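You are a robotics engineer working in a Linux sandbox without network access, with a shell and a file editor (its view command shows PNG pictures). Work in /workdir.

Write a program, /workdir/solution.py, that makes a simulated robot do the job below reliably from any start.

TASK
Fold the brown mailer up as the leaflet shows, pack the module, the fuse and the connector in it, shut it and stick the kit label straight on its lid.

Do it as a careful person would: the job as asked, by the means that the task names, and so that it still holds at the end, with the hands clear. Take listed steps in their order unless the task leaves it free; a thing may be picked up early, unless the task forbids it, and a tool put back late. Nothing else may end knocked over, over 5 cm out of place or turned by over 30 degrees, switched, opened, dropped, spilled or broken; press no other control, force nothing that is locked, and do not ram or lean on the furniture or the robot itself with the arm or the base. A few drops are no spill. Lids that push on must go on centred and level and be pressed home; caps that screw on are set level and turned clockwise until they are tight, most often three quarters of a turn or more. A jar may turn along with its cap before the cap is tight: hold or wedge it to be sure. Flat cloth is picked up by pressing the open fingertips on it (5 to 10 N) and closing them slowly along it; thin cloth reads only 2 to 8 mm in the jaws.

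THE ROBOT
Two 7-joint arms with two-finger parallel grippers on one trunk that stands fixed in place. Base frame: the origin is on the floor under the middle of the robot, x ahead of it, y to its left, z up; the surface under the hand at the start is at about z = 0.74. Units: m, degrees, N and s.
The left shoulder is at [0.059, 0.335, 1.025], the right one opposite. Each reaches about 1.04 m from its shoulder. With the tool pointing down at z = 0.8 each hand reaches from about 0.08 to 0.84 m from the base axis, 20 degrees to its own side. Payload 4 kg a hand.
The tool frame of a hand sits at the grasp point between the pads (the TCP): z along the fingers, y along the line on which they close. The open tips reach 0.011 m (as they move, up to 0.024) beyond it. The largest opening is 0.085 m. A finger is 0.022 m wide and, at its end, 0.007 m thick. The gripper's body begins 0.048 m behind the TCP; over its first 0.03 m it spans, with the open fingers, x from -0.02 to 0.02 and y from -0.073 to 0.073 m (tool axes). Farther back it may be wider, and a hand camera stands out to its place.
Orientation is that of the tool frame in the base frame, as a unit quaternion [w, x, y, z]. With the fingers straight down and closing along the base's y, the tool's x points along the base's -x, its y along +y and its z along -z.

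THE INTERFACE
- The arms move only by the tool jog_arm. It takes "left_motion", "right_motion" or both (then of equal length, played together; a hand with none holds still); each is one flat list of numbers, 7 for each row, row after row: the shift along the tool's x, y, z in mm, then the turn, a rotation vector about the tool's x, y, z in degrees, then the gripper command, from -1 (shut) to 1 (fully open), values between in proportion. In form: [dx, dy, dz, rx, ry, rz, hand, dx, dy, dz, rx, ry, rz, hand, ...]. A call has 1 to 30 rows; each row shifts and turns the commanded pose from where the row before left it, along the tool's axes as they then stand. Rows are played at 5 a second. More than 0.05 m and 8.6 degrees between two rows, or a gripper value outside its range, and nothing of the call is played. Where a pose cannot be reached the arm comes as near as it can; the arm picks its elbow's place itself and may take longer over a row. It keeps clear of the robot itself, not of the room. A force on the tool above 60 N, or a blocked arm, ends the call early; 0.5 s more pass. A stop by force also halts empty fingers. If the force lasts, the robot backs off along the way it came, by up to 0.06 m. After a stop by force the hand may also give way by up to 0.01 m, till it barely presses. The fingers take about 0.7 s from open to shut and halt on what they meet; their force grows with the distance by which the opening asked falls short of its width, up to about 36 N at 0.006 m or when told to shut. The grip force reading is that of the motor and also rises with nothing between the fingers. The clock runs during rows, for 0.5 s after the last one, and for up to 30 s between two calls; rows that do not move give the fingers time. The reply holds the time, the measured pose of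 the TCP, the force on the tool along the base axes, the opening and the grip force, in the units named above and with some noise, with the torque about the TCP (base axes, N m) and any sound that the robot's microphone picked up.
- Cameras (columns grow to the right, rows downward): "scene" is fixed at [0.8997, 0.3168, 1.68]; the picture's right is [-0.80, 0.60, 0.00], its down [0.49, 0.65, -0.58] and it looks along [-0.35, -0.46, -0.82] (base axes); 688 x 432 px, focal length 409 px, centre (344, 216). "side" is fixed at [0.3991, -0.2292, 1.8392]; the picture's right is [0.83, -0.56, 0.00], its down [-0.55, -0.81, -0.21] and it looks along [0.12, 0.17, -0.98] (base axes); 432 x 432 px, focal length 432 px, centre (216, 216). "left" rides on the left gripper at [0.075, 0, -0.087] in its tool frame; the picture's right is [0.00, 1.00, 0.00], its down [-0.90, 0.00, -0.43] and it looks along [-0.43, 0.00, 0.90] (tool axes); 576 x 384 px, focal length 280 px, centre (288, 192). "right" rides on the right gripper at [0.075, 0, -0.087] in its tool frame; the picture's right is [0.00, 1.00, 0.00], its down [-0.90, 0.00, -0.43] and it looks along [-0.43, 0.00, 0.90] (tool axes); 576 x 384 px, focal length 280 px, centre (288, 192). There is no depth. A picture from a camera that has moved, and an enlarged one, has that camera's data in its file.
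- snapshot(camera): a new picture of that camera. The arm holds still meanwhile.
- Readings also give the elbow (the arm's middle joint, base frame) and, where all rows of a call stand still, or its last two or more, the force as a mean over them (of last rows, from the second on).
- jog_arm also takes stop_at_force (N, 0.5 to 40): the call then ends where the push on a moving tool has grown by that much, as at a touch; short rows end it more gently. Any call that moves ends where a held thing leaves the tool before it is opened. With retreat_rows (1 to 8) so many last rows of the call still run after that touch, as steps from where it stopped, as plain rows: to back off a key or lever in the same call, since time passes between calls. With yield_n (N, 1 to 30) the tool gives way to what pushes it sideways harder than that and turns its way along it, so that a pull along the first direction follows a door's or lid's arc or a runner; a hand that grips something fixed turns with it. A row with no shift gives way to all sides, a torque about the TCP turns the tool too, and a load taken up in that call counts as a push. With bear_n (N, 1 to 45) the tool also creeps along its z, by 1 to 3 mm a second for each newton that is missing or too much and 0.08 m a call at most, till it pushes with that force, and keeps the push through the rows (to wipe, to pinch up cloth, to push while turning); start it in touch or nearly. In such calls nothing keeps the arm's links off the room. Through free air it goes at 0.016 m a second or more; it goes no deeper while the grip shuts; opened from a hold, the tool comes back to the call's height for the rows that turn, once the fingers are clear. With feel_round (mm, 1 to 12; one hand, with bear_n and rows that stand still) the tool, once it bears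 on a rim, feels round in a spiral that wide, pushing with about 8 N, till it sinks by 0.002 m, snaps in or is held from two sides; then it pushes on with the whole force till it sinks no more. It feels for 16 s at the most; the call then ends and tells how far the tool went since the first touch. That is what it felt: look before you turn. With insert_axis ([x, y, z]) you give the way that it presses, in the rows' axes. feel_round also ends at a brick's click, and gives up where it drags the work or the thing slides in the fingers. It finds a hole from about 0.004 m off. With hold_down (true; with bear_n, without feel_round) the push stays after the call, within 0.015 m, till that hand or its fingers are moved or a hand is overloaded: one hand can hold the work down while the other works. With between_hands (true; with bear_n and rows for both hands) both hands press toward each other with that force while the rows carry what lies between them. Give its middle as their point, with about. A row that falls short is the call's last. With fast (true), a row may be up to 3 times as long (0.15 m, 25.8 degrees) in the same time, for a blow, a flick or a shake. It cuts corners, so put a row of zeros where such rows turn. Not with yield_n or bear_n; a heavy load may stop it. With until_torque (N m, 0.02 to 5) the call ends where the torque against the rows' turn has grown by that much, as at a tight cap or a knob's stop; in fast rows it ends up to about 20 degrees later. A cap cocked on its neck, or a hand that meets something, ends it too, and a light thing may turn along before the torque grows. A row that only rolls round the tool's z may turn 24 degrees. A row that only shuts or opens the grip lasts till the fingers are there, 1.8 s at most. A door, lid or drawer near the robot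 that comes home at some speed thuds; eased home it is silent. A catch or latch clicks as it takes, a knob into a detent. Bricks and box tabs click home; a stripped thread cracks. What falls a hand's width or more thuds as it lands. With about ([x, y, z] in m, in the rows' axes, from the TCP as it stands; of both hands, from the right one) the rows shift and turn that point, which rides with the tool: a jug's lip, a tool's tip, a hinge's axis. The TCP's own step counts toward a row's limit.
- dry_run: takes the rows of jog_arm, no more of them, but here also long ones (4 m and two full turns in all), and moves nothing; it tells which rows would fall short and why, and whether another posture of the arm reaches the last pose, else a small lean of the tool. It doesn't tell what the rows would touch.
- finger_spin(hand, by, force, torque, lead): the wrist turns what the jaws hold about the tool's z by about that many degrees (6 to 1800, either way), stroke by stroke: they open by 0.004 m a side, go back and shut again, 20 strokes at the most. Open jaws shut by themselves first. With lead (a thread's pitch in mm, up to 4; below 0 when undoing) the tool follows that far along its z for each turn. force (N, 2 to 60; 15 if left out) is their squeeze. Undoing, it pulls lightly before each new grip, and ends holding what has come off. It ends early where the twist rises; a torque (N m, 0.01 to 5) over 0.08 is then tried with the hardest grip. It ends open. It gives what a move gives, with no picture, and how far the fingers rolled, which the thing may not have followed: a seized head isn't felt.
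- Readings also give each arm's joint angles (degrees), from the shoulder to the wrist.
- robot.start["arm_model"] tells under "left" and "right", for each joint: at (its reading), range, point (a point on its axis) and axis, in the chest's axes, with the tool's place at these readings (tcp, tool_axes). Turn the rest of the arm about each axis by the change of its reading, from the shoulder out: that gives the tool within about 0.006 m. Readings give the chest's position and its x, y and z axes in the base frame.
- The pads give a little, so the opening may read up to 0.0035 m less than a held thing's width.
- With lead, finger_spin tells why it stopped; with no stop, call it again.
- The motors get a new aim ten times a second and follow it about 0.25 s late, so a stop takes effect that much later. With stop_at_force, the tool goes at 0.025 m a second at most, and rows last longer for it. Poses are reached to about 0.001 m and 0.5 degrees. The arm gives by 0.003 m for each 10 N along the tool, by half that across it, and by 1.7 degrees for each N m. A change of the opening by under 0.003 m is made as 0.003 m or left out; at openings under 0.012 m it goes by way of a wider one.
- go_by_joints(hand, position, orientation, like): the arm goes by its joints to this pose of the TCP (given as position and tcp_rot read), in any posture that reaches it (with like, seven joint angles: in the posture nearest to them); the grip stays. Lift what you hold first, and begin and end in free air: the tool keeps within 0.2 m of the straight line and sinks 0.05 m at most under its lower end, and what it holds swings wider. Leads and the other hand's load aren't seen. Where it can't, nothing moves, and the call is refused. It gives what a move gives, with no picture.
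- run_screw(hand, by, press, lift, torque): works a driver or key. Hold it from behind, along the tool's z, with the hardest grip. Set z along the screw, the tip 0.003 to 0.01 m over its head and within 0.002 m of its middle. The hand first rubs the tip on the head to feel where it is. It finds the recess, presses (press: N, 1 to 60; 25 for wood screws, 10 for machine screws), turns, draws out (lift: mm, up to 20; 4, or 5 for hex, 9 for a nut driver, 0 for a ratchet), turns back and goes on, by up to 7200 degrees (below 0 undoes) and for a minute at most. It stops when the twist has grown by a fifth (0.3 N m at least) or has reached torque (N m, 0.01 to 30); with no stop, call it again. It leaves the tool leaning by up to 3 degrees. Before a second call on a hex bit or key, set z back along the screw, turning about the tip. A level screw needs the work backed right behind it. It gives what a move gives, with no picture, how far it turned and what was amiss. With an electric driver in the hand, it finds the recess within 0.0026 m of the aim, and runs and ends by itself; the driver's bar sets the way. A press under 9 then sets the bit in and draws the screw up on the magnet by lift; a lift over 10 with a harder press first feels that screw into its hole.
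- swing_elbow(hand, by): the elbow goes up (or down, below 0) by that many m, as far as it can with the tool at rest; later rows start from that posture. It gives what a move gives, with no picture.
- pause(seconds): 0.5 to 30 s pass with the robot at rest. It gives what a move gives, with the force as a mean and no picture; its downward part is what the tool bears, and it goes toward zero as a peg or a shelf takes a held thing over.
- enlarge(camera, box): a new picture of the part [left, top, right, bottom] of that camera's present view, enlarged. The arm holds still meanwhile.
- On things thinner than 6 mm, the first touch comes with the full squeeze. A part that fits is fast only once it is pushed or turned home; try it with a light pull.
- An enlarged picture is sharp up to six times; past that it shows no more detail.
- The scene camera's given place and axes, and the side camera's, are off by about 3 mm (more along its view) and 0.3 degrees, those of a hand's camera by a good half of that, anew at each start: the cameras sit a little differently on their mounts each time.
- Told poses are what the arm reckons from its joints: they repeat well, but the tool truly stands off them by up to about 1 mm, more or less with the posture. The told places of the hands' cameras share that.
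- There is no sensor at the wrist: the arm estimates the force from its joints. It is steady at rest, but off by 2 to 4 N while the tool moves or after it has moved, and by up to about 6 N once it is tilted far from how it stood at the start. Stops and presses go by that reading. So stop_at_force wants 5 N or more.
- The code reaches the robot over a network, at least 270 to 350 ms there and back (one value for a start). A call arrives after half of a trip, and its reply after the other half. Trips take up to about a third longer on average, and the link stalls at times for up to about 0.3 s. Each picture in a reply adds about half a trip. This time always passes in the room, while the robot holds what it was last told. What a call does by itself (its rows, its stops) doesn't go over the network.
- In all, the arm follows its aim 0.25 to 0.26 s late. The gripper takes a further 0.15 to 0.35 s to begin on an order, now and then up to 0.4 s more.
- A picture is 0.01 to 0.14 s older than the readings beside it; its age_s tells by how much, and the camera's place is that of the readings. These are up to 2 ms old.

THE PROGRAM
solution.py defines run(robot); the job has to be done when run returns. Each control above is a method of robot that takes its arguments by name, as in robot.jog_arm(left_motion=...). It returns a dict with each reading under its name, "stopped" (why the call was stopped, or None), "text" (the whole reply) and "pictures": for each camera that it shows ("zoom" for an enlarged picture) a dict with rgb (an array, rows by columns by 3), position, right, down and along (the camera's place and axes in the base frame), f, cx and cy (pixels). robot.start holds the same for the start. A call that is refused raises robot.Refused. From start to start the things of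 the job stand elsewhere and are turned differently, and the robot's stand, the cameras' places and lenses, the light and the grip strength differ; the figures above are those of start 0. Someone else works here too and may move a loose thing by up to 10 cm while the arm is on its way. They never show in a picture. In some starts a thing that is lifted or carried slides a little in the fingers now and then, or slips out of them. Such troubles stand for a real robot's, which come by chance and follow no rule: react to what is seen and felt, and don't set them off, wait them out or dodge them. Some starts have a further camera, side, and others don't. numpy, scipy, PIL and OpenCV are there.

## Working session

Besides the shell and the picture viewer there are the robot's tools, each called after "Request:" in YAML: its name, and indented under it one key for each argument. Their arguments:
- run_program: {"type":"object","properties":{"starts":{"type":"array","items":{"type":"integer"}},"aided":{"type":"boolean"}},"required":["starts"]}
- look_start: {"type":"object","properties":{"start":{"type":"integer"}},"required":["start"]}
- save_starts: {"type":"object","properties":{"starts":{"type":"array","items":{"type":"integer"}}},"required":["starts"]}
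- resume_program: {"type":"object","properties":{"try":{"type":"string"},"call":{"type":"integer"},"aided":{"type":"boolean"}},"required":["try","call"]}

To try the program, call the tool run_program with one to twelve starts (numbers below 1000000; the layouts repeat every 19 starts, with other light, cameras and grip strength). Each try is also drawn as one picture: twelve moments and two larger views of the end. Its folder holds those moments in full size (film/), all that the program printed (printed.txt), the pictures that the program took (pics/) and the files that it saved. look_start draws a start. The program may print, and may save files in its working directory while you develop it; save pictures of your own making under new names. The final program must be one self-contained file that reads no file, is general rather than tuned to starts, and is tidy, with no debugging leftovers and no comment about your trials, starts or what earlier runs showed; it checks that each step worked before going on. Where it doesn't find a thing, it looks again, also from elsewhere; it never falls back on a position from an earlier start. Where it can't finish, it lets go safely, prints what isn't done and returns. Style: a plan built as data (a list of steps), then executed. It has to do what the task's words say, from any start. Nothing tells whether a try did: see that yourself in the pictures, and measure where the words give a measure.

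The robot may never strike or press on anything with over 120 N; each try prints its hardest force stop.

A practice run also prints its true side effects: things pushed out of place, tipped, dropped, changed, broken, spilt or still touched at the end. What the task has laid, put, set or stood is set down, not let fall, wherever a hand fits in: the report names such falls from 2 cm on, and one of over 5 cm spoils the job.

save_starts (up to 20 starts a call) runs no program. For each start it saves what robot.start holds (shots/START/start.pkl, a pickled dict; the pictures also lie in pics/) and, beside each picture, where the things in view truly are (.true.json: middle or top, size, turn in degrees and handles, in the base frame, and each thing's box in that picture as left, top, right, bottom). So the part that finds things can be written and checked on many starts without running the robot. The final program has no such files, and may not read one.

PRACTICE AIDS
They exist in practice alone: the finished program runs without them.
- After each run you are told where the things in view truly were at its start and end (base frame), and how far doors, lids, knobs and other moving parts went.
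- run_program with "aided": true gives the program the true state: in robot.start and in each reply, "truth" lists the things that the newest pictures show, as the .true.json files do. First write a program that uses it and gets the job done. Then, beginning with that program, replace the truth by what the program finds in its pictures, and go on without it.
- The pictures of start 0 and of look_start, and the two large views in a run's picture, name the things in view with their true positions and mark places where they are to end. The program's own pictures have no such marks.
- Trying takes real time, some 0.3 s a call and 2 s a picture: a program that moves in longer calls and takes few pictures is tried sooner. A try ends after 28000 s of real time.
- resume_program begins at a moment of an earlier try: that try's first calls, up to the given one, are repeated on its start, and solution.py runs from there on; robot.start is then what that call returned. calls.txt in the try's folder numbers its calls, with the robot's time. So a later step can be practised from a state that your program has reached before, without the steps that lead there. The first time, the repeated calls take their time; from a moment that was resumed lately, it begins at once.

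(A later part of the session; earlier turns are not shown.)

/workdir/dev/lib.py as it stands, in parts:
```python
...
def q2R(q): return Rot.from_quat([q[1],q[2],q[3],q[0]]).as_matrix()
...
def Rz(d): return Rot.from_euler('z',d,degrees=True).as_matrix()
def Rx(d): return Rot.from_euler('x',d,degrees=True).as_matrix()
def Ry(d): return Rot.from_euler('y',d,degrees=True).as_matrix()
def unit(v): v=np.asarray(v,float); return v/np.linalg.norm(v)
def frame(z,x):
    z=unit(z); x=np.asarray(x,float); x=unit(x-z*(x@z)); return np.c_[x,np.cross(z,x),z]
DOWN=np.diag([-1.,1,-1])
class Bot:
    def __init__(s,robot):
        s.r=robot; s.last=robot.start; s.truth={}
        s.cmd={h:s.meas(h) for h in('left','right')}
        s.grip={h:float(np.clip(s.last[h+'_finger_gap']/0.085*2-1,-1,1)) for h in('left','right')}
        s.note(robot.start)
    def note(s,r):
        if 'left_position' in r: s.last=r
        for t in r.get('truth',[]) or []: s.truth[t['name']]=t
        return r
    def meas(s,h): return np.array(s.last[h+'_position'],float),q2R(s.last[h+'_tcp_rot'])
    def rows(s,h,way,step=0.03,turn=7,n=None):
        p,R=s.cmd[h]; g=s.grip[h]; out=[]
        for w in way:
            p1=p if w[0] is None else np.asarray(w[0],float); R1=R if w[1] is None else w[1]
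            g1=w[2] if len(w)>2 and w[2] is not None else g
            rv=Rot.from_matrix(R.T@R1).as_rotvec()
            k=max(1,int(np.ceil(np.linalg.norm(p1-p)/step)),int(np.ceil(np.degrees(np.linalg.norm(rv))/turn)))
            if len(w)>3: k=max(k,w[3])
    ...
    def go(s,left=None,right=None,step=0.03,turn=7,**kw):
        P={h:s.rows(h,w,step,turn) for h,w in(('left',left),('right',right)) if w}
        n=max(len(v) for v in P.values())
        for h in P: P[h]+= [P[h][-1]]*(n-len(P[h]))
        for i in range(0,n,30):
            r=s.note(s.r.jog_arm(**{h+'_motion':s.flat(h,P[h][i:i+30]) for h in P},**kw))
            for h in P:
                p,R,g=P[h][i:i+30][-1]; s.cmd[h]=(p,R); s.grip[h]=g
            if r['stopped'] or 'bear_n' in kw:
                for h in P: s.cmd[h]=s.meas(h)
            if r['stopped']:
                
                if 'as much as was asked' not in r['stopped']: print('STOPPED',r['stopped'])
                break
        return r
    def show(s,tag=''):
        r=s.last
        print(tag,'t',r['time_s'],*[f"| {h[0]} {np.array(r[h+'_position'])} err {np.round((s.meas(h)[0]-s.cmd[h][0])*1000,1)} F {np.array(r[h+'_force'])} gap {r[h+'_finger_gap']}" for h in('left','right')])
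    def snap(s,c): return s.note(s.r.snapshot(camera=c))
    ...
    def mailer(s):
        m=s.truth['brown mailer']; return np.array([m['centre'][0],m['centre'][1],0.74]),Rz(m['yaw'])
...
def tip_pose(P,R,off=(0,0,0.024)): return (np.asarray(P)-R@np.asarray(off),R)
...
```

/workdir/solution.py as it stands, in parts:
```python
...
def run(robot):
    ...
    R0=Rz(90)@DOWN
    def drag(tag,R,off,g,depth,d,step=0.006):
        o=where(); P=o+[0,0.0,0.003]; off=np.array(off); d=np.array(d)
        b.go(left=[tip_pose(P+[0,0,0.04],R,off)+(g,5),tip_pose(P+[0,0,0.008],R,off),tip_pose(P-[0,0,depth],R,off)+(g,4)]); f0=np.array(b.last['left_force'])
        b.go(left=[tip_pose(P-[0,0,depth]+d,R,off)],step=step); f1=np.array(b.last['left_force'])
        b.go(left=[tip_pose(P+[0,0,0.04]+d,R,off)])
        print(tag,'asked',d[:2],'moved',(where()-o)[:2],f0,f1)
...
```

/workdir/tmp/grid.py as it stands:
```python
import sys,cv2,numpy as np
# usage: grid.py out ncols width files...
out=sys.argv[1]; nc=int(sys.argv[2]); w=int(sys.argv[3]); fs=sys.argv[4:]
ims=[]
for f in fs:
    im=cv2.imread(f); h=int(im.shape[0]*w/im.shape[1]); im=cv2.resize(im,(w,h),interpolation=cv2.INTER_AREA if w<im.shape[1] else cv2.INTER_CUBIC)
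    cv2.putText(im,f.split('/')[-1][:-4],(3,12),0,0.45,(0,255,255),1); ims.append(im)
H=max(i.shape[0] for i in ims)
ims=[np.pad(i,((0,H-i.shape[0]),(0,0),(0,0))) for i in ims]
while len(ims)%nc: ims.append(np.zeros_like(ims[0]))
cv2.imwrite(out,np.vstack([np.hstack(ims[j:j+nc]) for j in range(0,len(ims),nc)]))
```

Request:
run_program:
  starts: [4]
  aided: true

```text
start 4: the program ran to its end; ended at 70 s after 46 calls; force stops 0; side effects: none; picture: runs/010_start4/film.png
truly, at the start (base frame, m): brown mailer middle [0.448, 0.055, 0.741], turned -71.0 degrees; module middle [0.611, 0.402, 0.749], turned 122.0 degrees; brown mailer inside top [0.452, 0.056, 0.743], turned -71.0 degrees; fuse middle [0.457, 0.342, 0.75], turned 18.0 degrees; connector middle [0.365, 0.367, 0.751], turned -89.0 degrees; kit label middle [0.461, -0.242, 0.815], turned -92.0 degrees; brown mailer front wall middle [0.368, 0.027, 0.741], turned to 0.0 degrees (shut 90.0, open 0.0); brown mailer right front ear middle [0.406, -0.079, 0.741], turned to -0.0 degrees (shut 90.0, open 0.0); brown mailer right outer wall middle [0.488, -0.058, 0.741], turned to -0.0 degrees (shut 90.0, open 0.0); brown mailer right wall top middle [0.499, -0.089, 0.741], turned to 0.0 degrees (shut 90.0, open 0.0); brown mailer right inner wall middle [0.509, -0.119, 0.741], turned to 0.0 degrees (shut 90.0, open 0.0); brown mailer left front ear middle [0.331, 0.133, 0.741], turned to -0.0 degrees (shut 90.0, open 0.0); brown mailer right back ear middle [0.565, -0.023, 0.741], turned to 0.0 degrees (shut 90.0, open 0.0); brown mailer back wall middle [0.529, 0.084, 0.741], turned to -0.0 degrees (shut 90.0, open 0.0); brown mailer left outer wall middle [0.408, 0.168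, 0.741], turned to -0.0 degrees (shut 90.0, open 0.0); label feeder middle [0.509, -0.244, 0.777], turned -92.0 degrees
truly, at the end (base frame, m): brown mailer middle [0.448, 0.055, 0.741], turned -71.0 degrees; module middle [0.611, 0.402, 0.749], turned 122.0 degrees; brown mailer inside top [0.452, 0.056, 0.743], turned -71.0 degrees; fuse middle [0.457, 0.342, 0.75], turned 18.0 degrees; connector middle [0.365, 0.367, 0.751], turned -89.0 degrees; kit label middle [0.461, -0.242, 0.815], turned -92.0 degrees; brown mailer left inner wall middle [0.387, 0.229, 0.741], turned to 0.0 degrees (shut 90.0, open 0.0); brown mailer left wall top middle [0.398, 0.199, 0.741], turned to 0.0 degrees (shut 90.0, open 0.0); brown mailer left outer wall middle [0.408, 0.168, 0.741], turned to -0.0 degrees (shut 90.0, open 0.0); brown mailer left back ear middle [0.49, 0.189, 0.741], turned to 0.0 degrees (shut 90.0, open 0.0); label feeder middle [0.509, -0.244, 0.777], turned -92.0 degrees; brown mailer left front ear middle [0.331, 0.133, 0.741], turned to -0.0 degrees (shut 90.0, open 0.0); brown mailer left lid wing middle [0.575, 0.207, 0.741], turned to 0.0 degrees (shut 90.0, open 0.0); brown mailer right inner wall middle [0.509, -0.119, 0.741], turned to 0.0 degrees (shut 90.0, open 0.0); brown mailer right wall top middle [0.499, -0.089, 0.741], turned to 0.0 degrees (shut 90.0, open 0.0); brown mailer right front ear middle [0.406, -0.079, 0.741], turned to -0.0 degrees (shut 90.0, open 0.0)
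truly, parts that move: brown mailer front wall turns from 90 (shut) to 0 (open) degrees: 0 at the start, 0 to 0 on the way, 0 at the end; brown mailer right front ear turns from 90 (shut) to 0 (open) degrees: -0 at the start, -0 to -0 on the way, -0 at the end; brown mailer right outer wall turns from 90 (shut) to 0 (open) degrees: -0 at the start, -0 to -0 on the way, -0 at the end; brown mailer right wall top turns from 90 (shut) to 0 (open) degrees: 0 at the start, 0 to 0 on the way, 0 at the end; brown mailer right inner wall turns from 90 (shut) to 0 (open) degrees: 0 at the start, 0 to 0 on the way, 0 at the end; brown mailer left front ear turns from 90 (shut) to 0 (open) degrees: -0 at the start, -0 to -0 on the way, -0 at the end; brown mailer right back ear turns from 90 (shut) to 0 (open) degrees: 0 at the start, 0 to 0 on the way, 0 at the end; brown mailer back wall turns from 90 (shut) to 0 (open) degrees: -0 at the start, -0 to -0 on the way, -0 at the end
shut light asked [-0.04  0.  ] moved [0. 0.] [0.  0.9 1.3] [0.2 0.4 0.3]
shut heavy asked [0.04 0.  ] moved [0. 0.] [1.3 0.9 0.5] [0.3 0.5 1.2]
shut slow asked [-0.04  0.  ] moved [0. 0.] [-1.1  0.6  2.2] [0.  1.2 1.3]
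shut ry30 asked [0.04 0.  ] moved [0. 0.] [0.6 1.4 2.9] [ 0.2 -0.8  2. ]
half open asked [-0.04  0.  ] moved [0. 0.] [ 0.6 -1.   1.5] [ 0.3 -1.   0.2]
open along x asked [0.   0.04] moved [0. 0.] [ 0.2 -0.1  1.4] [-1.7  0.6  0.9]
open light asked [ 0.   -0.04] moved [0. 0.] [-1.6  0.7  0.6] [0.5 0.7 1.2]
open heavy asked [0.04 0.  ] moved [0. 0.] [-0.2  0.4  1.3] [0.5 0.6 0.3]
open fast asked [-0.04  0.  ] moved [0. 0.] [0.1 0.9 1.1] [ 0.   0.5 -0.1]
```

```bash
cd /workdir; R=runs/010_start4; cat $R/calls.txt | head -8; python3 tmp/grid.py tmp/g.png 3 432 $(ls $R/pics/*side.png | sed -n '2,4p') $R/film/0[123]*
```

```text
1 2.3 s jog_arm
2 2.6 s snapshot
3 6.2 s jog_arm
4 8.4 s jog_arm
5 9.7 s jog_arm
6 10.0 s snapshot
7 10.5 s snapshot
8 13.7 s jog_arm
```

View /workdir/tmp/g.png

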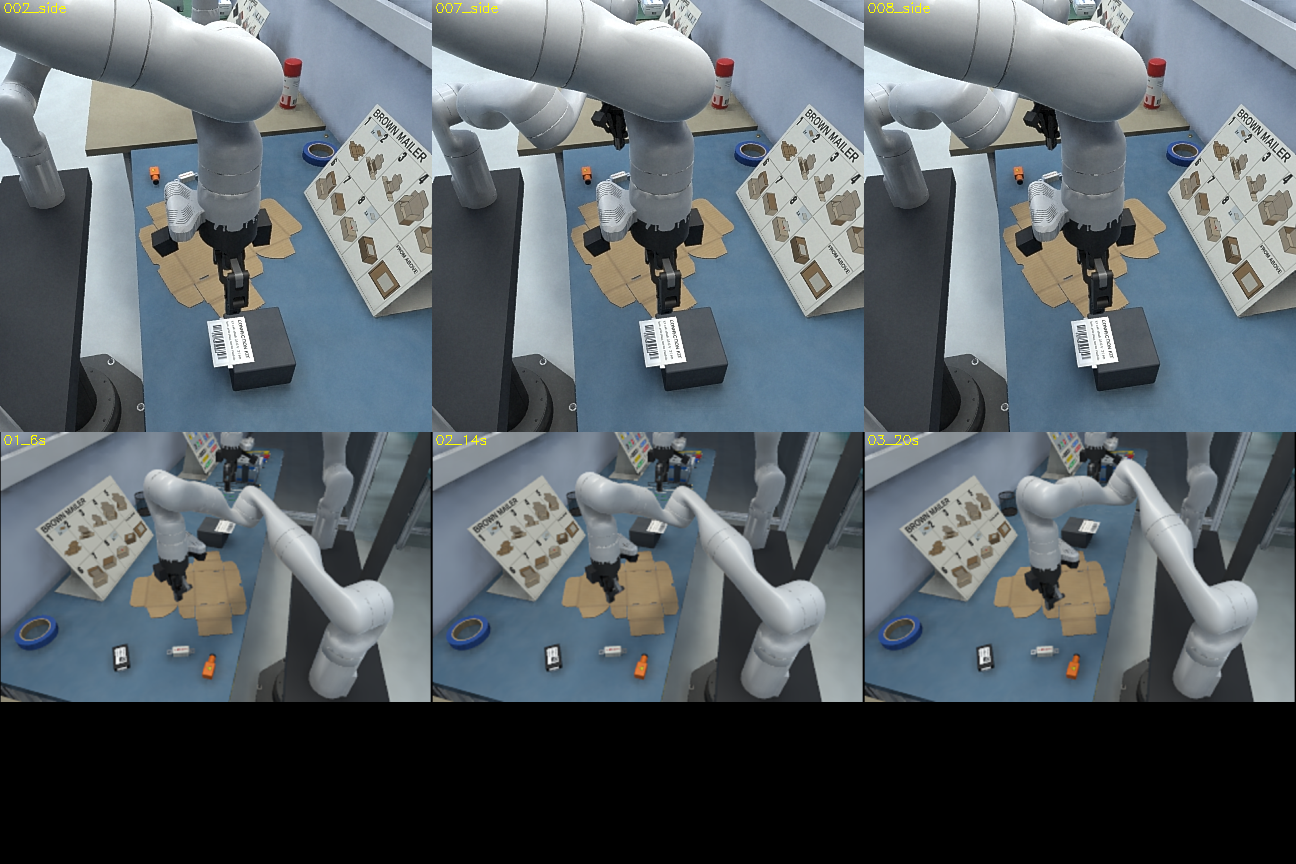

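```bash
cd /workdir; python3 - <<'EOF'
import pickle,numpy as np
for i in range(19):
    s=pickle.load(open(f'shots/{i}/start.pkl','rb'))
    print(i,s['left_joint angles'],s['left_tcp_rot'][1:3],s['right_joint angles'],s['right_tcp_rot'][1:3], s['arm_model']['left']['axis'][6][2], s['arm_model']['right']['axis'][6][2])
EOF
cat >> dev/lib.py <<'EOF'
class Arm:
    def __init__(s,start,h):
        m=start['arm_model'][h]; C=np.array(start['chest axes']).T; c=np.array(start['chest position'])
        s.q0=np.radians(m['at']); s.lo,s.hi=np.radians(m['range']).T
        s.pt=np.array(m['point'])@C.T+c; s.ax=np.array([unit(a) for a in np.array(m['axis'])@C.T])
        s.p0=C@m['tcp']+c; u,_,v=np.linalg.svd(C@np.array(m['tool_axes']).T); s.R0=u@v
    def fk(s,q):
        R=np.eye(3); t=np.zeros(3); pts=[]; axs=[]
        Rs=Rot.from_rotvec(s.ax*(q-s.q0)[:,None]).as_matrix()
        for i in range(7):
            pts.append(R@s.pt[i]+t); axs.append(R@s.ax[i])
            t=R@(s.pt[i]-Rs[i]@s.pt[i])+t; R=R@Rs[i]
        return R@s.p0+t,R@s.R0,np.array(pts),np.array(axs)
    def ik(s,p,R,q,n=60):
        q=np.array(q,float)
        for _ in range(n):
            p1,R1,pts,axs=s.fk(q)
            e=np.r_[p-p1,0.3*Rot.from_matrix(R@R1.T).as_rotvec()]
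            if np.linalg.norm(e)<1e-4: return q
            J=np.r_[np.cross(axs,p1-pts).T,0.3*axs.T]
            d=J.T@np.linalg.solve(J@J.T+1e-4*np.eye(6),e)
            q=np.clip(q+d*min(1,0.4/np.abs(d).max()),s.lo,s.hi)
        return None
EOF
python3 - <<'EOF'
import sys,pickle; sys.path.insert(0,'/workdir/dev')
from lib import *
S=[pickle.load(open(f'/workdir/shots/{i}/start.pkl','rb')) for i in range(19)]
for h in('left','right'):
    a=Arm(S[0],h)
    for i in (1,4,6,7,16):
        p,R,_,_=a.fk(np.radians(S[i][h+'_joint angles'])); print(h,i,p-S[i][h+'_position'],np.degrees(Rot.from_matrix(R.T@q2R(S[i][h+'_tcp_rot'])).as_rotvec()))
    p,R,pts,axs=a.fk(np.zeros(7)); print(p,R,pts,axs,sep='\n')
EOF
```

```text
0 [-6.9, 27.2, -37.0, 81.3, 16.4, 76.9, 149.2] [0.0, 1.0] [-25.7, 26.8, -54.4, 89.0, 22.2, 75.7, 148.6] [0.001, 1.0] -1.0 1.0
1 [22.1, 20.4, 45.9, 92.0, -15.1, 73.9, -153.8] [0.0, 1.0] [18.5, 23.3, -20.8, 79.3, 8.2, 78.8, 140.7] [-0.001, 1.0] -1.0 1.0
2 [14.4, 22.0, -25.0, 77.6, 9.2, 82.4, 141.0] [0.0, 1.0] [24.4, 31.8, 57.1, 83.2, -26.8, 79.3, -146.3] [0.0, 1.0] -1.0 1.0
3 [-26.7, 27.5, -58.7, 85.0, 23.6, 80.7, 147.1] [0.0, 1.0] [-16.6, 28.3, -52.0, 77.8, 21.9, 84.3, 145.9] [0.0, 1.0] -1.0 1.0
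4 [4.0, 36.5, 44.5, 76.4, -25.3, 77.0, -139.8] [-0.001, 1.0] [40.8, 19.0, -3.9, 88.2, 1.3, 72.9, 135.2] [0.0, 1.0] -1.0 1.0
5 [30.3, 32.3, 67.6, 87.2, -30.0, 80.7, -141.0] [0.0, 1.0] [2.6, 34.4, -35.2, 78.1, 19.8, 73.6, 141.4] [0.0, 1.0] -1.0 1.0
6 [-25.7, 17.5, -40.4, 92.7, 11.6, 74.1, 163.3] [0.0, 1.0] [42.7, 19.5, -2.6, 86.2, 0.9, 74.2, 134.8] [-0.002, 1.0] -1.0 1.0
7 [5.9, 13.2, 27.6, 86.0, -6.1, 82.3, -158.1] [0.0, 1.0] [35.8, 17.1, -8.0, 90.1, 2.4, 73.0, 135.7] [0.002, 1.0] -1.0 1.0
8 [-35.1, 25.4, -65.0, 83.3, 22.6, 85.8, 150.2] [-0.004, 1.0] [-8.7, 30.3, -45.6, 76.7, 21.2, 81.5, 143.8] [0.002, 1.0] -1.0 1.0
9 [-17.8, 20.0, -36.6, 89.8, 12.2, 74.3, 159.5] [0.0, 1.0] [3.6, 21.6, -35.9, 83.9, 12.7, 78.6, 139.9] [0.0, 1.0] -1.0 1.0
10 [1.8, 32.3, -32.8, 80.0, 17.7, 72.8, 144.3] [0.0, 1.0] [-22.6, 34.1, -53.9, 82.6, 27.7, 77.3, 147.3] [0.001, 1.0] -1.0 1.0
11 [-7.2, 17.4, -23.7, 81.2, 6.9, 82.9, 163.6] [0.0, 1.0] [10.8, 20.6, -27.4, 79.1, 9.5, 82.5, 142.0] [-0.001, 1.0] -1.0 1.0
12 [22.6, 38.6, 65.1, 75.4, -34.6, 86.6, -140.9] [0.001, 1.0] [38.5, 17.2, -6.6, 81.5, 2.0, 81.4, 134.9] [0.0, 1.0] -1.0 1.0
13 [-32.9, 35.5, -68.3, 82.5, 32.9, 83.8, 144.9] [-0.001, 1.0] [-0.4, 34.8, -40.2, 77.5, 22.2, 75.6, 140.0] [-0.001, 1.0] -1.0 1.0
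14 [-44.2, 31.0, -76.9, 92.2, 30.5, 81.3, 144.2] [-0.001, 1.0] [35.9, 17.4, -8.9, 88.8, 2.9, 74.0, 134.8] [0.0, 1.0] -1.0 1.0
15 [-8.0, 22.8, -33.0, 80.4, 12.4, 80.3, 155.0] [0.0, 1.0] [-14.1, 28.7, -48.4, 80.2, 21.4, 80.6, 145.7] [0.001, 1.0] -1.0 1.0
16 [-10.1, 27.6, 33.0, 77.1, -14.8, 79.7, -137.2] [0.0, 1.0] [45.6, 19.6, 0.2, 80.0, 0.0, 80.2, 134.7] [0.0, 1.0] -1.0 1.0
17 [-3.5, 20.2, -22.2, 84.5, 7.7, 76.8, 160.7] [-0.001, 1.0] [-19.2, 33.7, -57.0, 86.5, 28.8, 75.4, 139.3] [0.0, 1.0] -1.0 1.0
18 [-39.9, 31.4, -73.4, 91.6, 30.5, 80.0, 143.2] [-0.001, 1.0] [0.7, 32.0, -34.6, 78.8, 18.3, 74.7, 144.0] [0.0, 1.0] -1.0 1.0
left 1 [ 0.0003 -0.0005  0.0002] [-0.0562  0.0156 -0.0102]
left 4 [-0.0002 -0.0001  0.0003] [-0.0255 -0.0495  0.0186]
left 6 [-0.0001 -0.0001 -0.0003] [0.0291 0.0031 0.12  ]
left 7 [-0.0003 -0.0002  0.0001] [ 0.0354  0.0014 -0.0039]
left 16 [ 0.0001  0.0004 -0.    ] [ 0.0912 -0.0128 -0.0419]
[0.0598 0.3285 2.0693]
[[-1.      0.0001 -0.0002]
 [-0.0001 -1.      0.    ]
 [-0.0002  0.      1.    ]]
[[0.06   0.3298 0.8963]
 [0.06   0.3351 1.0247]
 [0.06   0.3415 1.2351]
 [0.06   0.3351 1.4455]
 [0.06   0.3288 1.6539]
 [0.0599 0.3286 1.7598]
 [0.0599 0.3285 1.9272]]
[[ 0.      0.     -1.    ]
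 [ 0.      1.      0.    ]
 [-0.     -0.      1.    ]
 [-0.      1.     -0.    ]
 [-0.0001 -0.      1.    ]
 [-0.0001  1.     -0.    ]
 [-0.0002  0.      1.    ]]
right 1 [ 0.0001 -0.0003  0.    ] [-0.0417  0.047  -0.0879]
right 4 [-0.0006 -0.0003 -0.0002] [-0.0214 -0.0577  0.0736]
right 6 [-0.0004 -0.0003  0.0001] [-0.0299 -0.0309 -0.0331]
right 7 [-0.0001 -0.0006  0.    ] [0.0145 0.0593 0.0853]
right 16 [-0.0002 -0.0002  0.0003] [-0.0208  0.0732  0.1131]
[ 0.06   -0.3289  2.0694]
[[-1.     -0.      0.    ]
 [ 0.     -1.     -0.0001]
 [ 0.     -0.0001  1.    ]]
[[ 0.06   -0.3302  0.8963]
 [ 0.06   -0.3355  1.0247]
 [ 0.06   -0.3419  1.235 ]
 [ 0.0599 -0.3356  1.4455]
 [ 0.06   -0.3293  1.6539]
 [ 0.06   -0.3291  1.7599]
 [ 0.06   -0.3289  1.9273]]
[[ 0.      0.      1.    ]
 [ 0.      1.      0.    ]
 [ 0.0001  0.0001 -1.    ]
 [-0.0001  1.      0.0001]
 [-0.      0.0001 -1.    ]
 [ 0.      1.      0.0001]
 [-0.      0.0001 -1.    ]]
```

```bash
cd /workdir; python3 - <<'EOF'
import re
s=open('dev/lib.py').read()
s=s.replace("""        s.note(robot.start)
    def note""","""        s.note(robot.start)
        import pickle; st=pickle.load(open('/workdir/shots/0/start.pkl','rb'))
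        s.arm={h:Arm(st,h) for h in('left','right')}
    def q(s,h): return np.radians(s.last[h+'_joint angles'])
    def jpath(s,h,p,R,g=None,q0=None):
        a=s.arm[h]; q0=s.q(h) if q0 is None else q0; q1=a.best(p,R)
        if q1 is None: raise RuntimeError(f'no posture {h} {p}')
        n=max(2,int(np.abs(q1-q0).max()/np.radians(7))+1)
        return [a.fk(q0+(q1-q0)*t)[:2]+(g,) for t in np.arange(1,n)/n]+[(p,R,g)]
    def travel(s,**T):
        r=s.go(**{h:s.jpath(h,*t) for h,t in T.items()},step=0.045,turn=8.4)
        return r
    def note""")
s=s.replace("""            if r['stopped'] or 'bear_n' in kw:""","""            short=[k for k in r if 'out of reach' in k]
            for k in short: print('SHORT',k,r[k]); s.cmd[k.split()[0]]=s.meas(k.split()[0])
            if r['stopped'] or 'bear_n' in kw:""")
s+='''
    def cost(s,q):
        m=np.minimum(q-s.lo,s.hi-q)
        return np.sum(np.maximum(0,np.radians(25)-m)**2)*20+0.15*q[2]**2+0.03*q[4]**2
    def best(s,p,R,all=False):
        out=[]; side=np.sign(s.pt[0][1]); az=np.arctan2(p[1]-s.pt[0][1],p[0]-s.pt[0][0])
        for j3 in (0,-0.6,0.6,-1.2,1.2):
            for j7 in (-2,0,2):
                q=s.ik(p,R,[(-az+side*j3*0.6)*side*1.0 if False else -side*az+j3*0.6,0.6,j3,1.5,0,1.1,j7])
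                if q is not None and q[1]>-0.3: out.append((s.cost(q),q))
        if not out: return None
        return min(out,key=lambda t:t[0])[1]
'''
s=s.replace("(-az+side*j3*0.6)*side*1.0 if False else ","")
open('dev/lib.py','w').write(s)
s=open('solution.py').read()
s=s.replace("    def drag(","    b.travel(left=(np.array([0.45,0.1,0.9]),R0)); print(b.last['left_joint angles'])\n    def drag(")
open('solution.py','w').write(s)
EOF
```

```text
(no output)
```

Request:
run_program:
  starts: [4]
  aided: true

```text
start 4: the program ran to its end; ended at 86 s after 48 calls; force stops 0; side effects: none; picture: runs/011_start4/film.png
truly, at the start (base frame, m): brown mailer middle [0.448, 0.055, 0.741], turned -71.0 degrees; module middle [0.611, 0.402, 0.749], turned 122.0 degrees; brown mailer inside top [0.452, 0.056, 0.743], turned -71.0 degrees; fuse middle [0.457, 0.342, 0.75], turned 18.0 degrees; connector middle [0.365, 0.367, 0.751], turned -89.0 degrees; kit label middle [0.461, -0.242, 0.815], turned -92.0 degrees; brown mailer front wall middle [0.368, 0.027, 0.741], turned to 0.0 degrees (shut 90.0, open 0.0); brown mailer right front ear middle [0.406, -0.079, 0.741], turned to -0.0 degrees (shut 90.0, open 0.0); brown mailer right outer wall middle [0.488, -0.058, 0.741], turned to -0.0 degrees (shut 90.0, open 0.0); brown mailer right wall top middle [0.499, -0.089, 0.741], turned to 0.0 degrees (shut 90.0, open 0.0); brown mailer right inner wall middle [0.509, -0.119, 0.741], turned to 0.0 degrees (shut 90.0, open 0.0); brown mailer left front ear middle [0.331, 0.133, 0.741], turned to -0.0 degrees (shut 90.0, open 0.0); brown mailer right back ear middle [0.565, -0.023, 0.741], turned to 0.0 degrees (shut 90.0, open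 0.0); brown mailer back wall middle [0.529, 0.084, 0.741], turned to -0.0 degrees (shut 90.0, open 0.0); brown mailer left outer wall middle [0.408, 0.168, 0.741], turned to -0.0 degrees (shut 90.0, open 0.0); label feeder middle [0.509, -0.244, 0.777], turned -92.0 degrees
truly, at the end (base frame, m): brown mailer middle [0.463, 0.062, 0.741], turned -71.0 degrees; module middle [0.611, 0.402, 0.749], turned 122.0 degrees; brown mailer inside top [0.467, 0.063, 0.743], turned -71.0 degrees; fuse middle [0.457, 0.342, 0.75], turned 18.0 degrees; connector middle [0.365, 0.367, 0.751], turned -89.0 degrees; kit label middle [0.461, -0.242, 0.815], turned -92.0 degrees; brown mailer front wall middle [0.383, 0.034, 0.742], turned to 0.0 degrees (shut 90.0, open 0.0); brown mailer back wall middle [0.544, 0.09, 0.741], turned to 0.0 degrees (shut 90.0, open 0.0); brown mailer left outer wall middle [0.424, 0.175, 0.742], turned to 0.0 degrees (shut 90.0, open 0.0); brown mailer left front ear middle [0.347, 0.14, 0.742], turned to 0.0 degrees (shut 90.0, open 0.0); brown mailer right outer wall middle [0.503, -0.052, 0.742], turned to 0.0 degrees (shut 90.0, open 0.0); brown mailer right front ear middle [0.421, -0.072, 0.742], turned to 0.0 degrees (shut 90.0, open 0.0); brown mailer left wall top middle [0.413, 0.206, 0.742], turned to 0.0 degrees (shut 90.0, open 0.0); brown mailer left back ear middle [0.506, 0.196, 0.742], turned to 0.0 degrees (shut 90.0, open 0.0); brown mailer right back ear middle [0.58, -0.017, 0.742], turned to 0.1 degrees (shut 90.0, open 0.0); brown mailer right wall top middle [0.513, -0.082, 0.742], turned to 0.0 degrees (shut 90.0, open 0.0)
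truly, parts that move: brown mailer front wall turns from 90 (shut) to 0 (open) degrees: 0 at the start, 0 to 0.2 on the way, 0 at the end; brown mailer right front ear turns from 90 (shut) to 0 (open) degrees: -0 at the start, -0 to -0 on the way, 0 at the end; brown mailer right outer wall turns from 90 (shut) to 0 (open) degrees: -0 at the start, -0 to 0.1 on the way, 0 at the end; brown mailer right wall top turns from 90 (shut) to 0 (open) degrees: 0 at the start, 0 to 0 on the way, 0 at the end; brown mailer right inner wall turns from 90 (shut) to 0 (open) degrees: 0 at the start, 0 to 0 on the way, 0 at the end; brown mailer left front ear turns from 90 (shut) to 0 (open) degrees: -0 at the start, -0 to -0 on the way, 0 at the end; brown mailer right back ear turns from 90 (shut) to 0 (open) degrees: 0 at the start, 0 to 0.1 on the way, 0.1 at the end; brown mailer back wall turns from 90 (shut) to 0 (open) degrees: -0 at the start, -0 to -0 on the way, 0 at the end
[13.0, 31.3, -26.2, 96.9, 16.3, 55.8, 44.9]
shut light asked [-0.04  0.  ] moved [-0.014 -0.001] [-0.1  1.1  1.4] [2.  1.5 3.4]
shut heavy asked [0.04 0.  ] moved [ 0.024 -0.001] [-1.1  2.6 13.3] [-5.6  0.7 13.2]
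shut slow asked [-0.04  0.  ] moved [-0.018  0.   ] [-0.5  2.5  7.1] [ 2.4 -0.3  7.6]
shut ry30 asked [0.04 0.  ] moved [0.023 0.001] [ 0.4  2.1 11.5] [-2.7  0.8 10.3]
half open asked [-0.04  0.  ] moved [-0.014 -0.001] [-0.9  1.5  7. ] [1.9 0.6 7.1]
open along x asked [0.   0.04] moved [0.002 0.026] [-2.4  2.3  8. ] [-0.6 -2.1  6.7]
open light asked [ 0.   -0.04] moved [ 0.    -0.017] [-0.7  0.9  4.4] [-1.6  2.6  3.5]
STOPPED stopped in row 2 (left hand): the held thing left the tool; the commanded pose is now the measured one
open heavy asked [0.04 0.  ] moved [0.028 0.001] [-3.3  4.9 18.6] [-6.2 -1.  15.4]
open fast asked [-0.04  0.  ] moved [-0.016 -0.001] [-0.8  2.3  4.7] [2.9 1.3 6.2]
```

```bash
cd /workdir; cat > solution.py <<'EOF'
import sys; sys.path.insert(0,'/workdir/dev')
from lib import *
def run(robot):
    b=Bot(robot); O,M=b.mailer()
    W=lambda x,y,z:O+M@np.array([x,y,z])/1000
    def look(tag,P=None,c='side'):
        r=b.snap(c); print(tag,b.last['right_force'],np.round((b.meas('right')[0]-b.cmd['right'][0])*1000,1),'front',[t['now'] for t in r['truth'] if t['name'].endswith('front wall')],[(t['centre'],t['yaw'],t['tilt']) for t in r['truth'] if t['name']=='brown mailer'])
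    b.go(right=[(np.array([0.45,-0.25,1.0]),DOWN)])
    R=Rz(0)@Rz(90)@DOWN; off=(0,0,0.0105)
    b.travel(left=(np.array([0.45,0.1,0.9]),R))
    # push the flap's edge with the sides of the open fingers
    R=M@Rz(-90)@DOWN
    b.travel(left=tip_pose(W(0,292,80),R,off))
    b.go(left=[tip_pose(W(0,292,10),R,off),tip_pose(W(0,292,0.5),R,off)+(1,3),tip_pose(W(0,283,0.5),R,off)+(1,3)])
    O0,M0=O,M; way=[]
    for t in np.linspace(0,1,20)[1:]:
        M=Rz(-71-19*t); O=O0+np.array([-0.08*t,-0.0*t,0]); way.append(tip_pose(W(0,283,0.5),M@Rz(-90)@DOWN,off))
    b.go(left=way); b.go(left=[(b.cmd['left'][0]+[0,0,0.1],None)]); look('pushed')
    O,M=b.mailer()
    RL=M@Ry(-35)@M.T@frame([0,0,-1],M@[0,-1,0])
    b.travel(left=tip_pose(W(-50,0,80),RL)+(-1,))
    b.go(left=[tip_pose(W(-50,0,10),RL),tip_pose(W(-50,0,-4),RL)+(-1,4)]); look('hold')
    R0=frame([0,0,-1],M@[1,0,0]); off=(0,0.0425,0.011)
    RR=M@Rx(35)@M.T@R0
    b.travel(right=tip_pose(W(55,-130,120),RR,off))
    b.go(right=[tip_pose(W(55,-125,-10),RR,off)]); look('beside')
    b.go(right=[tip_pose(W(55,-108,-10),RR,off)+(1,4)]); look('under')
    def at(a):
        return tip_pose(W(55,-56.5,1.5)+M@Rx(-a)@np.array([0,-0.051,-0.011]),RR if a<35 else M@Rx(max(0,70-a))@M.T@R0,off)
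    a0=0
    for a1 in (2,5,10,20,40,20,0):
        b.go(right=[at(a) for a in np.linspace(a0,a1,5)[1:]]+[(None,None,None,3)]); look(f'arc {a1}'); a0=a1
    b.snap('right')
EOF
```

```text
(no output)
```

Request:
run_program:
  starts: [4]
  aided: true

```text
start 4: the program ran to its end; ended at 70 s after 31 calls; force stops 0; side effects: bx box is still touched; picture: runs/012_start4/film.png
truly, at the start (base frame, m): brown mailer middle [0.448, 0.055, 0.741], turned -71.0 degrees; module middle [0.611, 0.402, 0.749], turned 122.0 degrees; brown mailer inside top [0.452, 0.056, 0.743], turned -71.0 degrees; fuse middle [0.457, 0.342, 0.75], turned 18.0 degrees; connector middle [0.365, 0.367, 0.751], turned -89.0 degrees; kit label middle [0.461, -0.242, 0.815], turned -92.0 degrees; brown mailer front wall middle [0.368, 0.027, 0.741], turned to 0.0 degrees (shut 90.0, open 0.0); brown mailer right front ear middle [0.406, -0.079, 0.741], turned to -0.0 degrees (shut 90.0, open 0.0); brown mailer right outer wall middle [0.488, -0.058, 0.741], turned to -0.0 degrees (shut 90.0, open 0.0); brown mailer right wall top middle [0.499, -0.089, 0.741], turned to 0.0 degrees (shut 90.0, open 0.0); brown mailer right inner wall middle [0.509, -0.119, 0.741], turned to 0.0 degrees (shut 90.0, open 0.0); brown mailer left front ear middle [0.331, 0.133, 0.741], turned to -0.0 degrees (shut 90.0, open 0.0); brown mailer right back ear middle [0.565, -0.023, 0.741], turned to 0.0 degrees (shut 90.0, open 0.0); brown mailer back wall middle [0.529, 0.084, 0.741], turned to -0.0 degrees (shut 90.0, open 0.0); brown mailer left outer wall middle [0.408, 0.168, 0.741], turned to -0.0 degrees (shut 90.0, open 0.0); label feeder middle [0.509, -0.244,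 0.777], turned -92.0 degrees
truly, at the end (base frame, m): brown mailer middle [0.368, 0.05, 0.741], turned -82.0 degrees; module middle [0.611, 0.402, 0.749], turned 122.0 degrees; brown mailer inside top [0.372, 0.05, 0.743], turned -82.0 degrees; fuse middle [0.457, 0.342, 0.75], turned 18.0 degrees; connector middle [0.365, 0.367, 0.751], turned -89.0 degrees; kit label middle [0.461, -0.242, 0.815], turned -92.0 degrees; brown mailer front wall middle [0.284, 0.039, 0.748], turned to 12.5 degrees (shut 90.0, open 0.0); brown mailer left outer wall middle [0.352, 0.169, 0.742], turned to 0.1 degrees (shut 90.0, open 0.0); brown mailer right front ear middle [0.3, -0.072, 0.747], turned to 0.0 degrees (shut 90.0, open 0.0); brown mailer left wall top middle [0.348, 0.201, 0.742], turned to -0.0 degrees (shut 90.0, open 0.0); brown mailer left front ear middle [0.27, 0.15, 0.747], turned to 0.0 degrees (shut 90.0, open 0.0); brown mailer left back ear middle [0.437, 0.172, 0.742], turned to 0.1 degrees (shut 90.0, open 0.0); brown mailer right outer wall middle [0.384, -0.069, 0.741], turned to -0.0 degrees (shut 90.0, open 0.0); brown mailer back wall middle [0.453, 0.061, 0.741], turned to 0.0 degrees (shut 90.0, open 0.0); brown mailer left inner wall middle [0.344, 0.233, 0.742], turned to -0.0 degrees (shut 90.0, open 0.0); brown mailer right wall top middle [0.388, -0.101, 0.742], turned to 0.0 degrees (shut 90.0, open 0.0)
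truly, parts that move: brown mailer front wall turns from 90 (shut) to 0 (open) degrees: 0 at the start, 0 to 29.8 on the way, 12.5 at the end; brown mailer right front ear turns from 90 (shut) to 0 (open) degrees: -0 at the start, -0 to -0 on the way, 0 at the end; brown mailer right outer wall turns from 90 (shut) to 0 (open) degrees: -0 at the start, -0 to -0 on the way, -0 at the end; brown mailer right wall top turns from 90 (shut) to 0 (open) degrees: 0 at the start, 0 to 0 on the way, 0 at the end; brown mailer right inner wall turns from 90 (shut) to 0 (open) degrees: 0 at the start, 0 to 0 on the way, 0 at the end; brown mailer left front ear turns from 90 (shut) to 0 (open) degrees: -0 at the start, -0 to -0 on the way, 0 at the end; brown mailer right back ear turns from 90 (shut) to 0 (open) degrees: 0 at the start, 0 to 0 on the way, 0 at the end; brown mailer back wall turns from 90 (shut) to 0 (open) degrees: -0 at the start, -0 to -0 on the way, 0 at the end
pushed [-2.1, -0.7, 0.6] [-0.5  0.1  0.4] front [] [([0.366, 0.051, 0.742], -83.0, 0)]
hold [-1.2, -1.3, 0.8] [-0.7  0.1  0.5] front [0.0] [([0.366, 0.051, 0.741], -83.0, 0)]
beside [0.1, -0.5, 0.9] [ 0.5 -0.2 -0.2] front [0.0] [([0.366, 0.051, 0.741], -83.0, 0)]
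under [-1.1, -2.2, 1.0] [-0.1 -0.5  0. ] front [0.0] [([0.366, 0.051, 0.741], -83.0, 0)]
arc 2 [-1.1, -1.3, -0.7] [-0.2 -0.3 -0.5] front [1.0] [([0.366, 0.051, 0.741], -83.0, 0)]
arc 5 [-0.9, -1.8, -1.4] [-0.1 -0.2 -0.2] front [3.1] [([0.366, 0.051, 0.741], -83.0, 0)]
arc 10 [-2.5, -2.6, -1.8] [ 0.1 -0.5 -0.3] front [6.8] [([0.366, 0.051, 0.741], -83.0, 0)]
arc 20 [-4.7, -0.3, -3.6] [-0.5 -0.1 -0.2] front [13.8] [([0.366, 0.05, 0.741], -83.0, 0)]
arc 40 [-5.2, -3.6, -5.0] [-0.3 -0.9 -0.5] front [29.8] [([0.368, 0.05, 0.741], -82.0, 0)]
arc 20 [-0.9, -0.4, 1.6] [0.1 0.4 0.4] front [13.1] [([0.368, 0.05, 0.741], -82.0, 0)]
arc 0 [-2.0, -1.2, 1.4] [0.1 0.2 0.6] front [12.5] [([0.368, 0.05, 0.741], -82.0, 0)]
```

```bash
cd /workdir; cat > solution.py <<'EOF'
import sys; sys.path.insert(0,'/workdir/dev')
from lib import *
def run(robot):
    b=Bot(robot); b.snap('side'); O,M=b.mailer()
    W=lambda x,y,z:O+M@np.array([x,y,z])/1000
    def look(tag,P=None,c='side'):
        r=b.snap(c); print(tag,b.last['right_force'],'front',[t['now'] for t in r['truth'] if t['name'].endswith('front wall')],[(t['centre'],t['yaw'],t['tilt']) for t in r['truth'] if t['name']=='brown mailer'])
    b.go(left=[(b.cmd['left'][0]-[0,0,0.013],None,-1,3)]); b.show()
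    R0=frame([0,0,-1],M@[1,0,0]); off=(0,0.0425,0.011)
    def at(a,r=0.045):
        tilt=min(35,80-a) if a<80 else 0
        if a<80: return tip_pose(W(55,-56.5,1.5)+M@Rx(-a)@np.array([0,-r,-0.0015-(0.0575-r)*np.tan(np.radians(90-tilt-a))]),M@Rx(tilt)@M.T@R0,off)
        return tip_pose(W(55,-56.5,1.5)+M@Rx(-a)@np.array([0,-r,-0.0015]),R0,off)
    a0=0
    for a1,w in ((50,0),(20,0),(70,0),(35,0),(90,0),(50,0),(50,20),(90,20),(50,0),(110,0),(65,0),(130,0),(80,0),(130,0),(80,0),(80,20)):
        b.go(right=[at(a) for a in np.linspace(a0,a1,9)[1:]]+[(None,None,None,2)])
        if w: robot.pause(seconds=w)
        look(f'arc {a1} {w}'); a0=a1
    b.snap('right')
EOF
```

```text
(no output)
```

Request:
resume_program:
  try: "runs/012_start4"
  call: 29
  aided: true

```text
start 4: the program ran to its end; ended at 189 s after 38 calls; force stops 0; side effects: bx box is still touched; bx box front is still touched; picture: runs/013_start4/film.png
truly, at the start (base frame, m): brown mailer middle [0.448, 0.055, 0.741], turned -71.0 degrees; module middle [0.611, 0.402, 0.749], turned 122.0 degrees; brown mailer inside top [0.452, 0.056, 0.743], turned -71.0 degrees; fuse middle [0.457, 0.342, 0.75], turned 18.0 degrees; connector middle [0.365, 0.367, 0.751], turned -89.0 degrees; kit label middle [0.461, -0.242, 0.815], turned -92.0 degrees; brown mailer front wall middle [0.368, 0.027, 0.741], turned to 0.0 degrees (shut 90.0, open 0.0); brown mailer right front ear middle [0.406, -0.079, 0.741], turned to -0.0 degrees (shut 90.0, open 0.0); brown mailer right outer wall middle [0.488, -0.058, 0.741], turned to -0.0 degrees (shut 90.0, open 0.0); brown mailer right wall top middle [0.499, -0.089, 0.741], turned to 0.0 degrees (shut 90.0, open 0.0);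 brown mailer right inner wall middle [0.509, -0.119, 0.741], turned to 0.0 degrees (shut 90.0, open 0.0); brown mailer left front ear middle [0.331, 0.133, 0.741], turned to -0.0 degrees (shut 90.0, open 0.0); brown mailer right back ear middle [0.565, -0.023, 0.741], turned to 0.0 degrees (shut 90.0, open 0.0); brown mailer back wall middle [0.529, 0.084, 0.741], turned to -0.0 degrees (shut 90.0, open 0.0); brown mailer left outer wall middle [0.408, 0.168, 0.741], turned to -0.0 degrees (shut 90.0, open 0.0); label feeder middle [0.509, -0.244, 0.777], turned -92.0 degrees
truly, at the end (base frame, m): brown mailer middle [0.369, 0.049, 0.741], turned -82.0 degrees; module middle [0.611, 0.402, 0.749], turned 122.0 degrees; brown mailer inside top [0.373, 0.05, 0.743], turned -82.0 degrees; fuse middle [0.457, 0.342, 0.75], turned 18.0 degrees; connector middle [0.365, 0.367, 0.751], turned -89.0 degrees; kit label middle [0.461, -0.242, 0.815], turned -92.0 degrees; brown mailer left outer wall middle [0.352, 0.168, 0.742], turned to 0.3 degrees (shut 90.0, open 0.0); brown mailer front wall middle [0.308, 0.041, 0.77], turned to 81.0 degrees (shut 90.0, open 0.0); brown mailer right front ear middle [0.324, -0.07, 0.769], turned to 0.0 degrees (shut 90.0, open 0.0); brown mailer left front ear middle [0.293, 0.152, 0.769], turned to 0.0 degrees (shut 90.0, open 0.0); brown mailer right outer wall middle [0.385, -0.07, 0.742], turned to 0.0 degrees (shut 90.0, open 0.0); brown mailer left wall top middle [0.348, 0.2, 0.742], turned to -0.0 degrees (shut 90.0, open 0.0); brown mailer left back ear middle [0.437, 0.172, 0.742], turned to 0.1 degrees (shut 90.0, open 0.0); brown mailer back wall middle [0.454, 0.061, 0.741], turned to 0.0 degrees (shut 90.0, open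 0.0); brown mailer right wall top middle [0.389, -0.102, 0.742], turned to -0.0 degrees (shut 90.0, open 0.0); brown mailer left inner wall middle [0.344, 0.232, 0.742], turned to -0.0 degrees (shut 90.0, open 0.0)
truly, parts that move: brown mailer front wall turns from 90 (shut) to 0 (open) degrees: 0 at the start, 0 to 126.2 on the way, 81 at the end; brown mailer right front ear turns from 90 (shut) to 0 (open) degrees: -0 at the start, -0 to -0 on the way, 0 at the end; brown mailer right outer wall turns from 90 (shut) to 0 (open) degrees: -0 at the start, -0 to -0 on the way, 0 at the end; brown mailer right wall top turns from 90 (shut) to 0 (open) degrees: 0 at the start, 0 to 0 on the way, -0 at the end; brown mailer right inner wall turns from 90 (shut) to 0 (open) degrees: 0 at the start, 0 to 0 on the way, 0 at the end; brown mailer left front ear turns from 90 (shut) to 0 (open) degrees: -0 at the start, -0 to -0 on the way, 0 at the end; brown mailer right back ear turns from 90 (shut) to 0 (open) degrees: 0 at the start, 0 to 0 on the way, 0 at the end; brown mailer back wall turns from 90 (shut) to 0 (open) degrees: -0 at the start, -0 to -0 on the way, 0 at the end
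 t 70.5 | l [0.3601 0.1126 0.7627] err [-0.2  0.2 12.7] F [-3.5  2.9 52.3] gap 0.0 | r [ 0.2941 -0.0131  0.7649] err [-0.3  0.   0.2] F [-2.  -1.2  1.4] gap 0.085
arc 50 0 [-3.8, -2.1, -1.8] front [49.0] [([0.368, 0.05, 0.741], -82.0, 0)]
arc 20 0 [-0.7, 0.4, 0.6] front [23.1] [([0.368, 0.05, 0.741], -82.0, 0)]
arc 70 0 [-8.8, -1.4, 0.1] front [68.7] [([0.368, 0.05, 0.741], -82.0, 0)]
arc 35 0 [0.1, -1.3, 0.4] front [35.2] [([0.368, 0.05, 0.741], -82.0, 0)]
arc 90 0 [-5.7, -2.1, 1.3] front [89.1] [([0.368, 0.05, 0.741], -82.0, 0)]
arc 50 0 [-0.9, 0.0, -0.7] front [49.7] [([0.368, 0.05, 0.741], -82.0, 0)]
arc 50 20 [-1.0, -0.2, -0.9] front [49.7] [([0.368, 0.05, 0.741], -82.0, 0)]
arc 90 20 [-5.5, -2.7, -0.1] front [88.3] [([0.368, 0.05, 0.741], -82.0, 0)]
arc 50 0 [-0.4, -1.9, 0.3] front [50.7] [([0.368, 0.05, 0.741], -82.0, 0)]
arc 110 0 [-6.0, -0.9, 1.9] front [106.8] [([0.368, 0.05, 0.741], -82.0, 0)]
arc 65 0 [-0.9, -0.5, 1.5] front [63.8] [([0.368, 0.049, 0.741], -82.0, 0)]
arc 130 0 [-4.9, -2.4, 4.9] front [125.7] [([0.368, 0.049, 0.741], -82.0, 0)]
arc 80 0 [-1.8, -1.5, 0.4] front [80.9] [([0.369, 0.049, 0.741], -82.0, 0)]
arc 130 0 [-3.9, -1.9, 6.7] front [126.2] [([0.369, 0.049, 0.741], -82.0, 0)]
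arc 80 0 [-2.9, -1.9, 0.8] front [81.0] [([0.369, 0.049, 0.741], -82.0, 0)]
arc 80 20 [-2.9, -2.1, 0.9] front [81.0] [([0.369, 0.049, 0.741], -82.0, 0)]
```

```bash
cd /workdir; cat > solution.py <<'EOF'
import sys; sys.path.insert(0,'/workdir/dev')
from lib import *
def run(robot):
    b=Bot(robot); O,M=b.mailer()
    W=lambda x,y,z:O+M@np.array([x,y,z])/1000
    def look(tag,names,c='side'):
        r=b.snap(c); print(tag,M.T@b.last['right_force'],np.round(M.T@(b.meas('right')[0]-b.cmd['right'][0])*1000,1),[(t['name'][13:],t['now']) for t in r['truth'] if 'now' in t and abs(t['now'])>0.4],[(t['centre'],t['yaw']) for t in r['truth'] if t['name']=='brown mailer'])
    b.go(right=[(np.array([0.45,-0.25,1.0]),DOWN)])
    RL=M@Ry(-35)@M.T@frame([0,0,-1],M@[0,-1,0])
    b.travel(left=tip_pose(W(-40,0,80),RL)+(-1,))
    b.go(left=[tip_pose(W(-40,0,10),RL),tip_pose(W(-40,0,0),RL)+(-1,4),tip_pose(W(-40,0,-13),RL)+(-1,4)]); b.show()
    b.snap('side'); O,M=b.mailer()
    def lift(tag,edge,d,L,pre,top,tilt=5):
        d=np.array(d,float); e=np.array(edge,float)
        z=np.array([0,0,-1.])*np.cos(np.radians(tilt))+d*np.sin(np.radians(tilt))
        R=M@frame(z,np.cross([0,0,1],d)*-1); sg=np.sign(R[:,1]@(M@-d)); off=(0,sg*0.0425,0.0105)
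        P=lambda s,h:tip_pose(W(*(e+d*s+[0,0,h])),R,off)
        b.travel(right=P(-8,100)+(1,))
        b.go(right=[P(-8,10),P(-6,-1.2)+(1,3),P(pre,-1.2)+(1,6)]); look(tag+' edge',0)
        a0=0
        for a1 in (5,15,top):
            b.go(right=[P(pre+L*(1-np.cos(np.radians(a))),-1.2+L*np.sin(np.radians(a))) for a in np.linspace(a0,a1,6)[1:]]); look(f'{tag} {a1}',0); a0=a1
        b.go(right=[(b.cmd['right'][0]-M@d*0.03,None),(b.cmd['right'][0]-M@d*0.03+[0,0,0.08],None)]); look(tag+' free',0)
    lift('front',(50,-113.6,0),(0,1,0),57,6,40)
    lift('right',(210.5,0,0),(-1,0,0),58,4,40)
    lift('ear',(139,78,0),(-1,0,0),52,3,40)
    lift('wing',(127.5,181,0),(-1,0,0),48,3,40)
EOF
```

```text
(no output)
```

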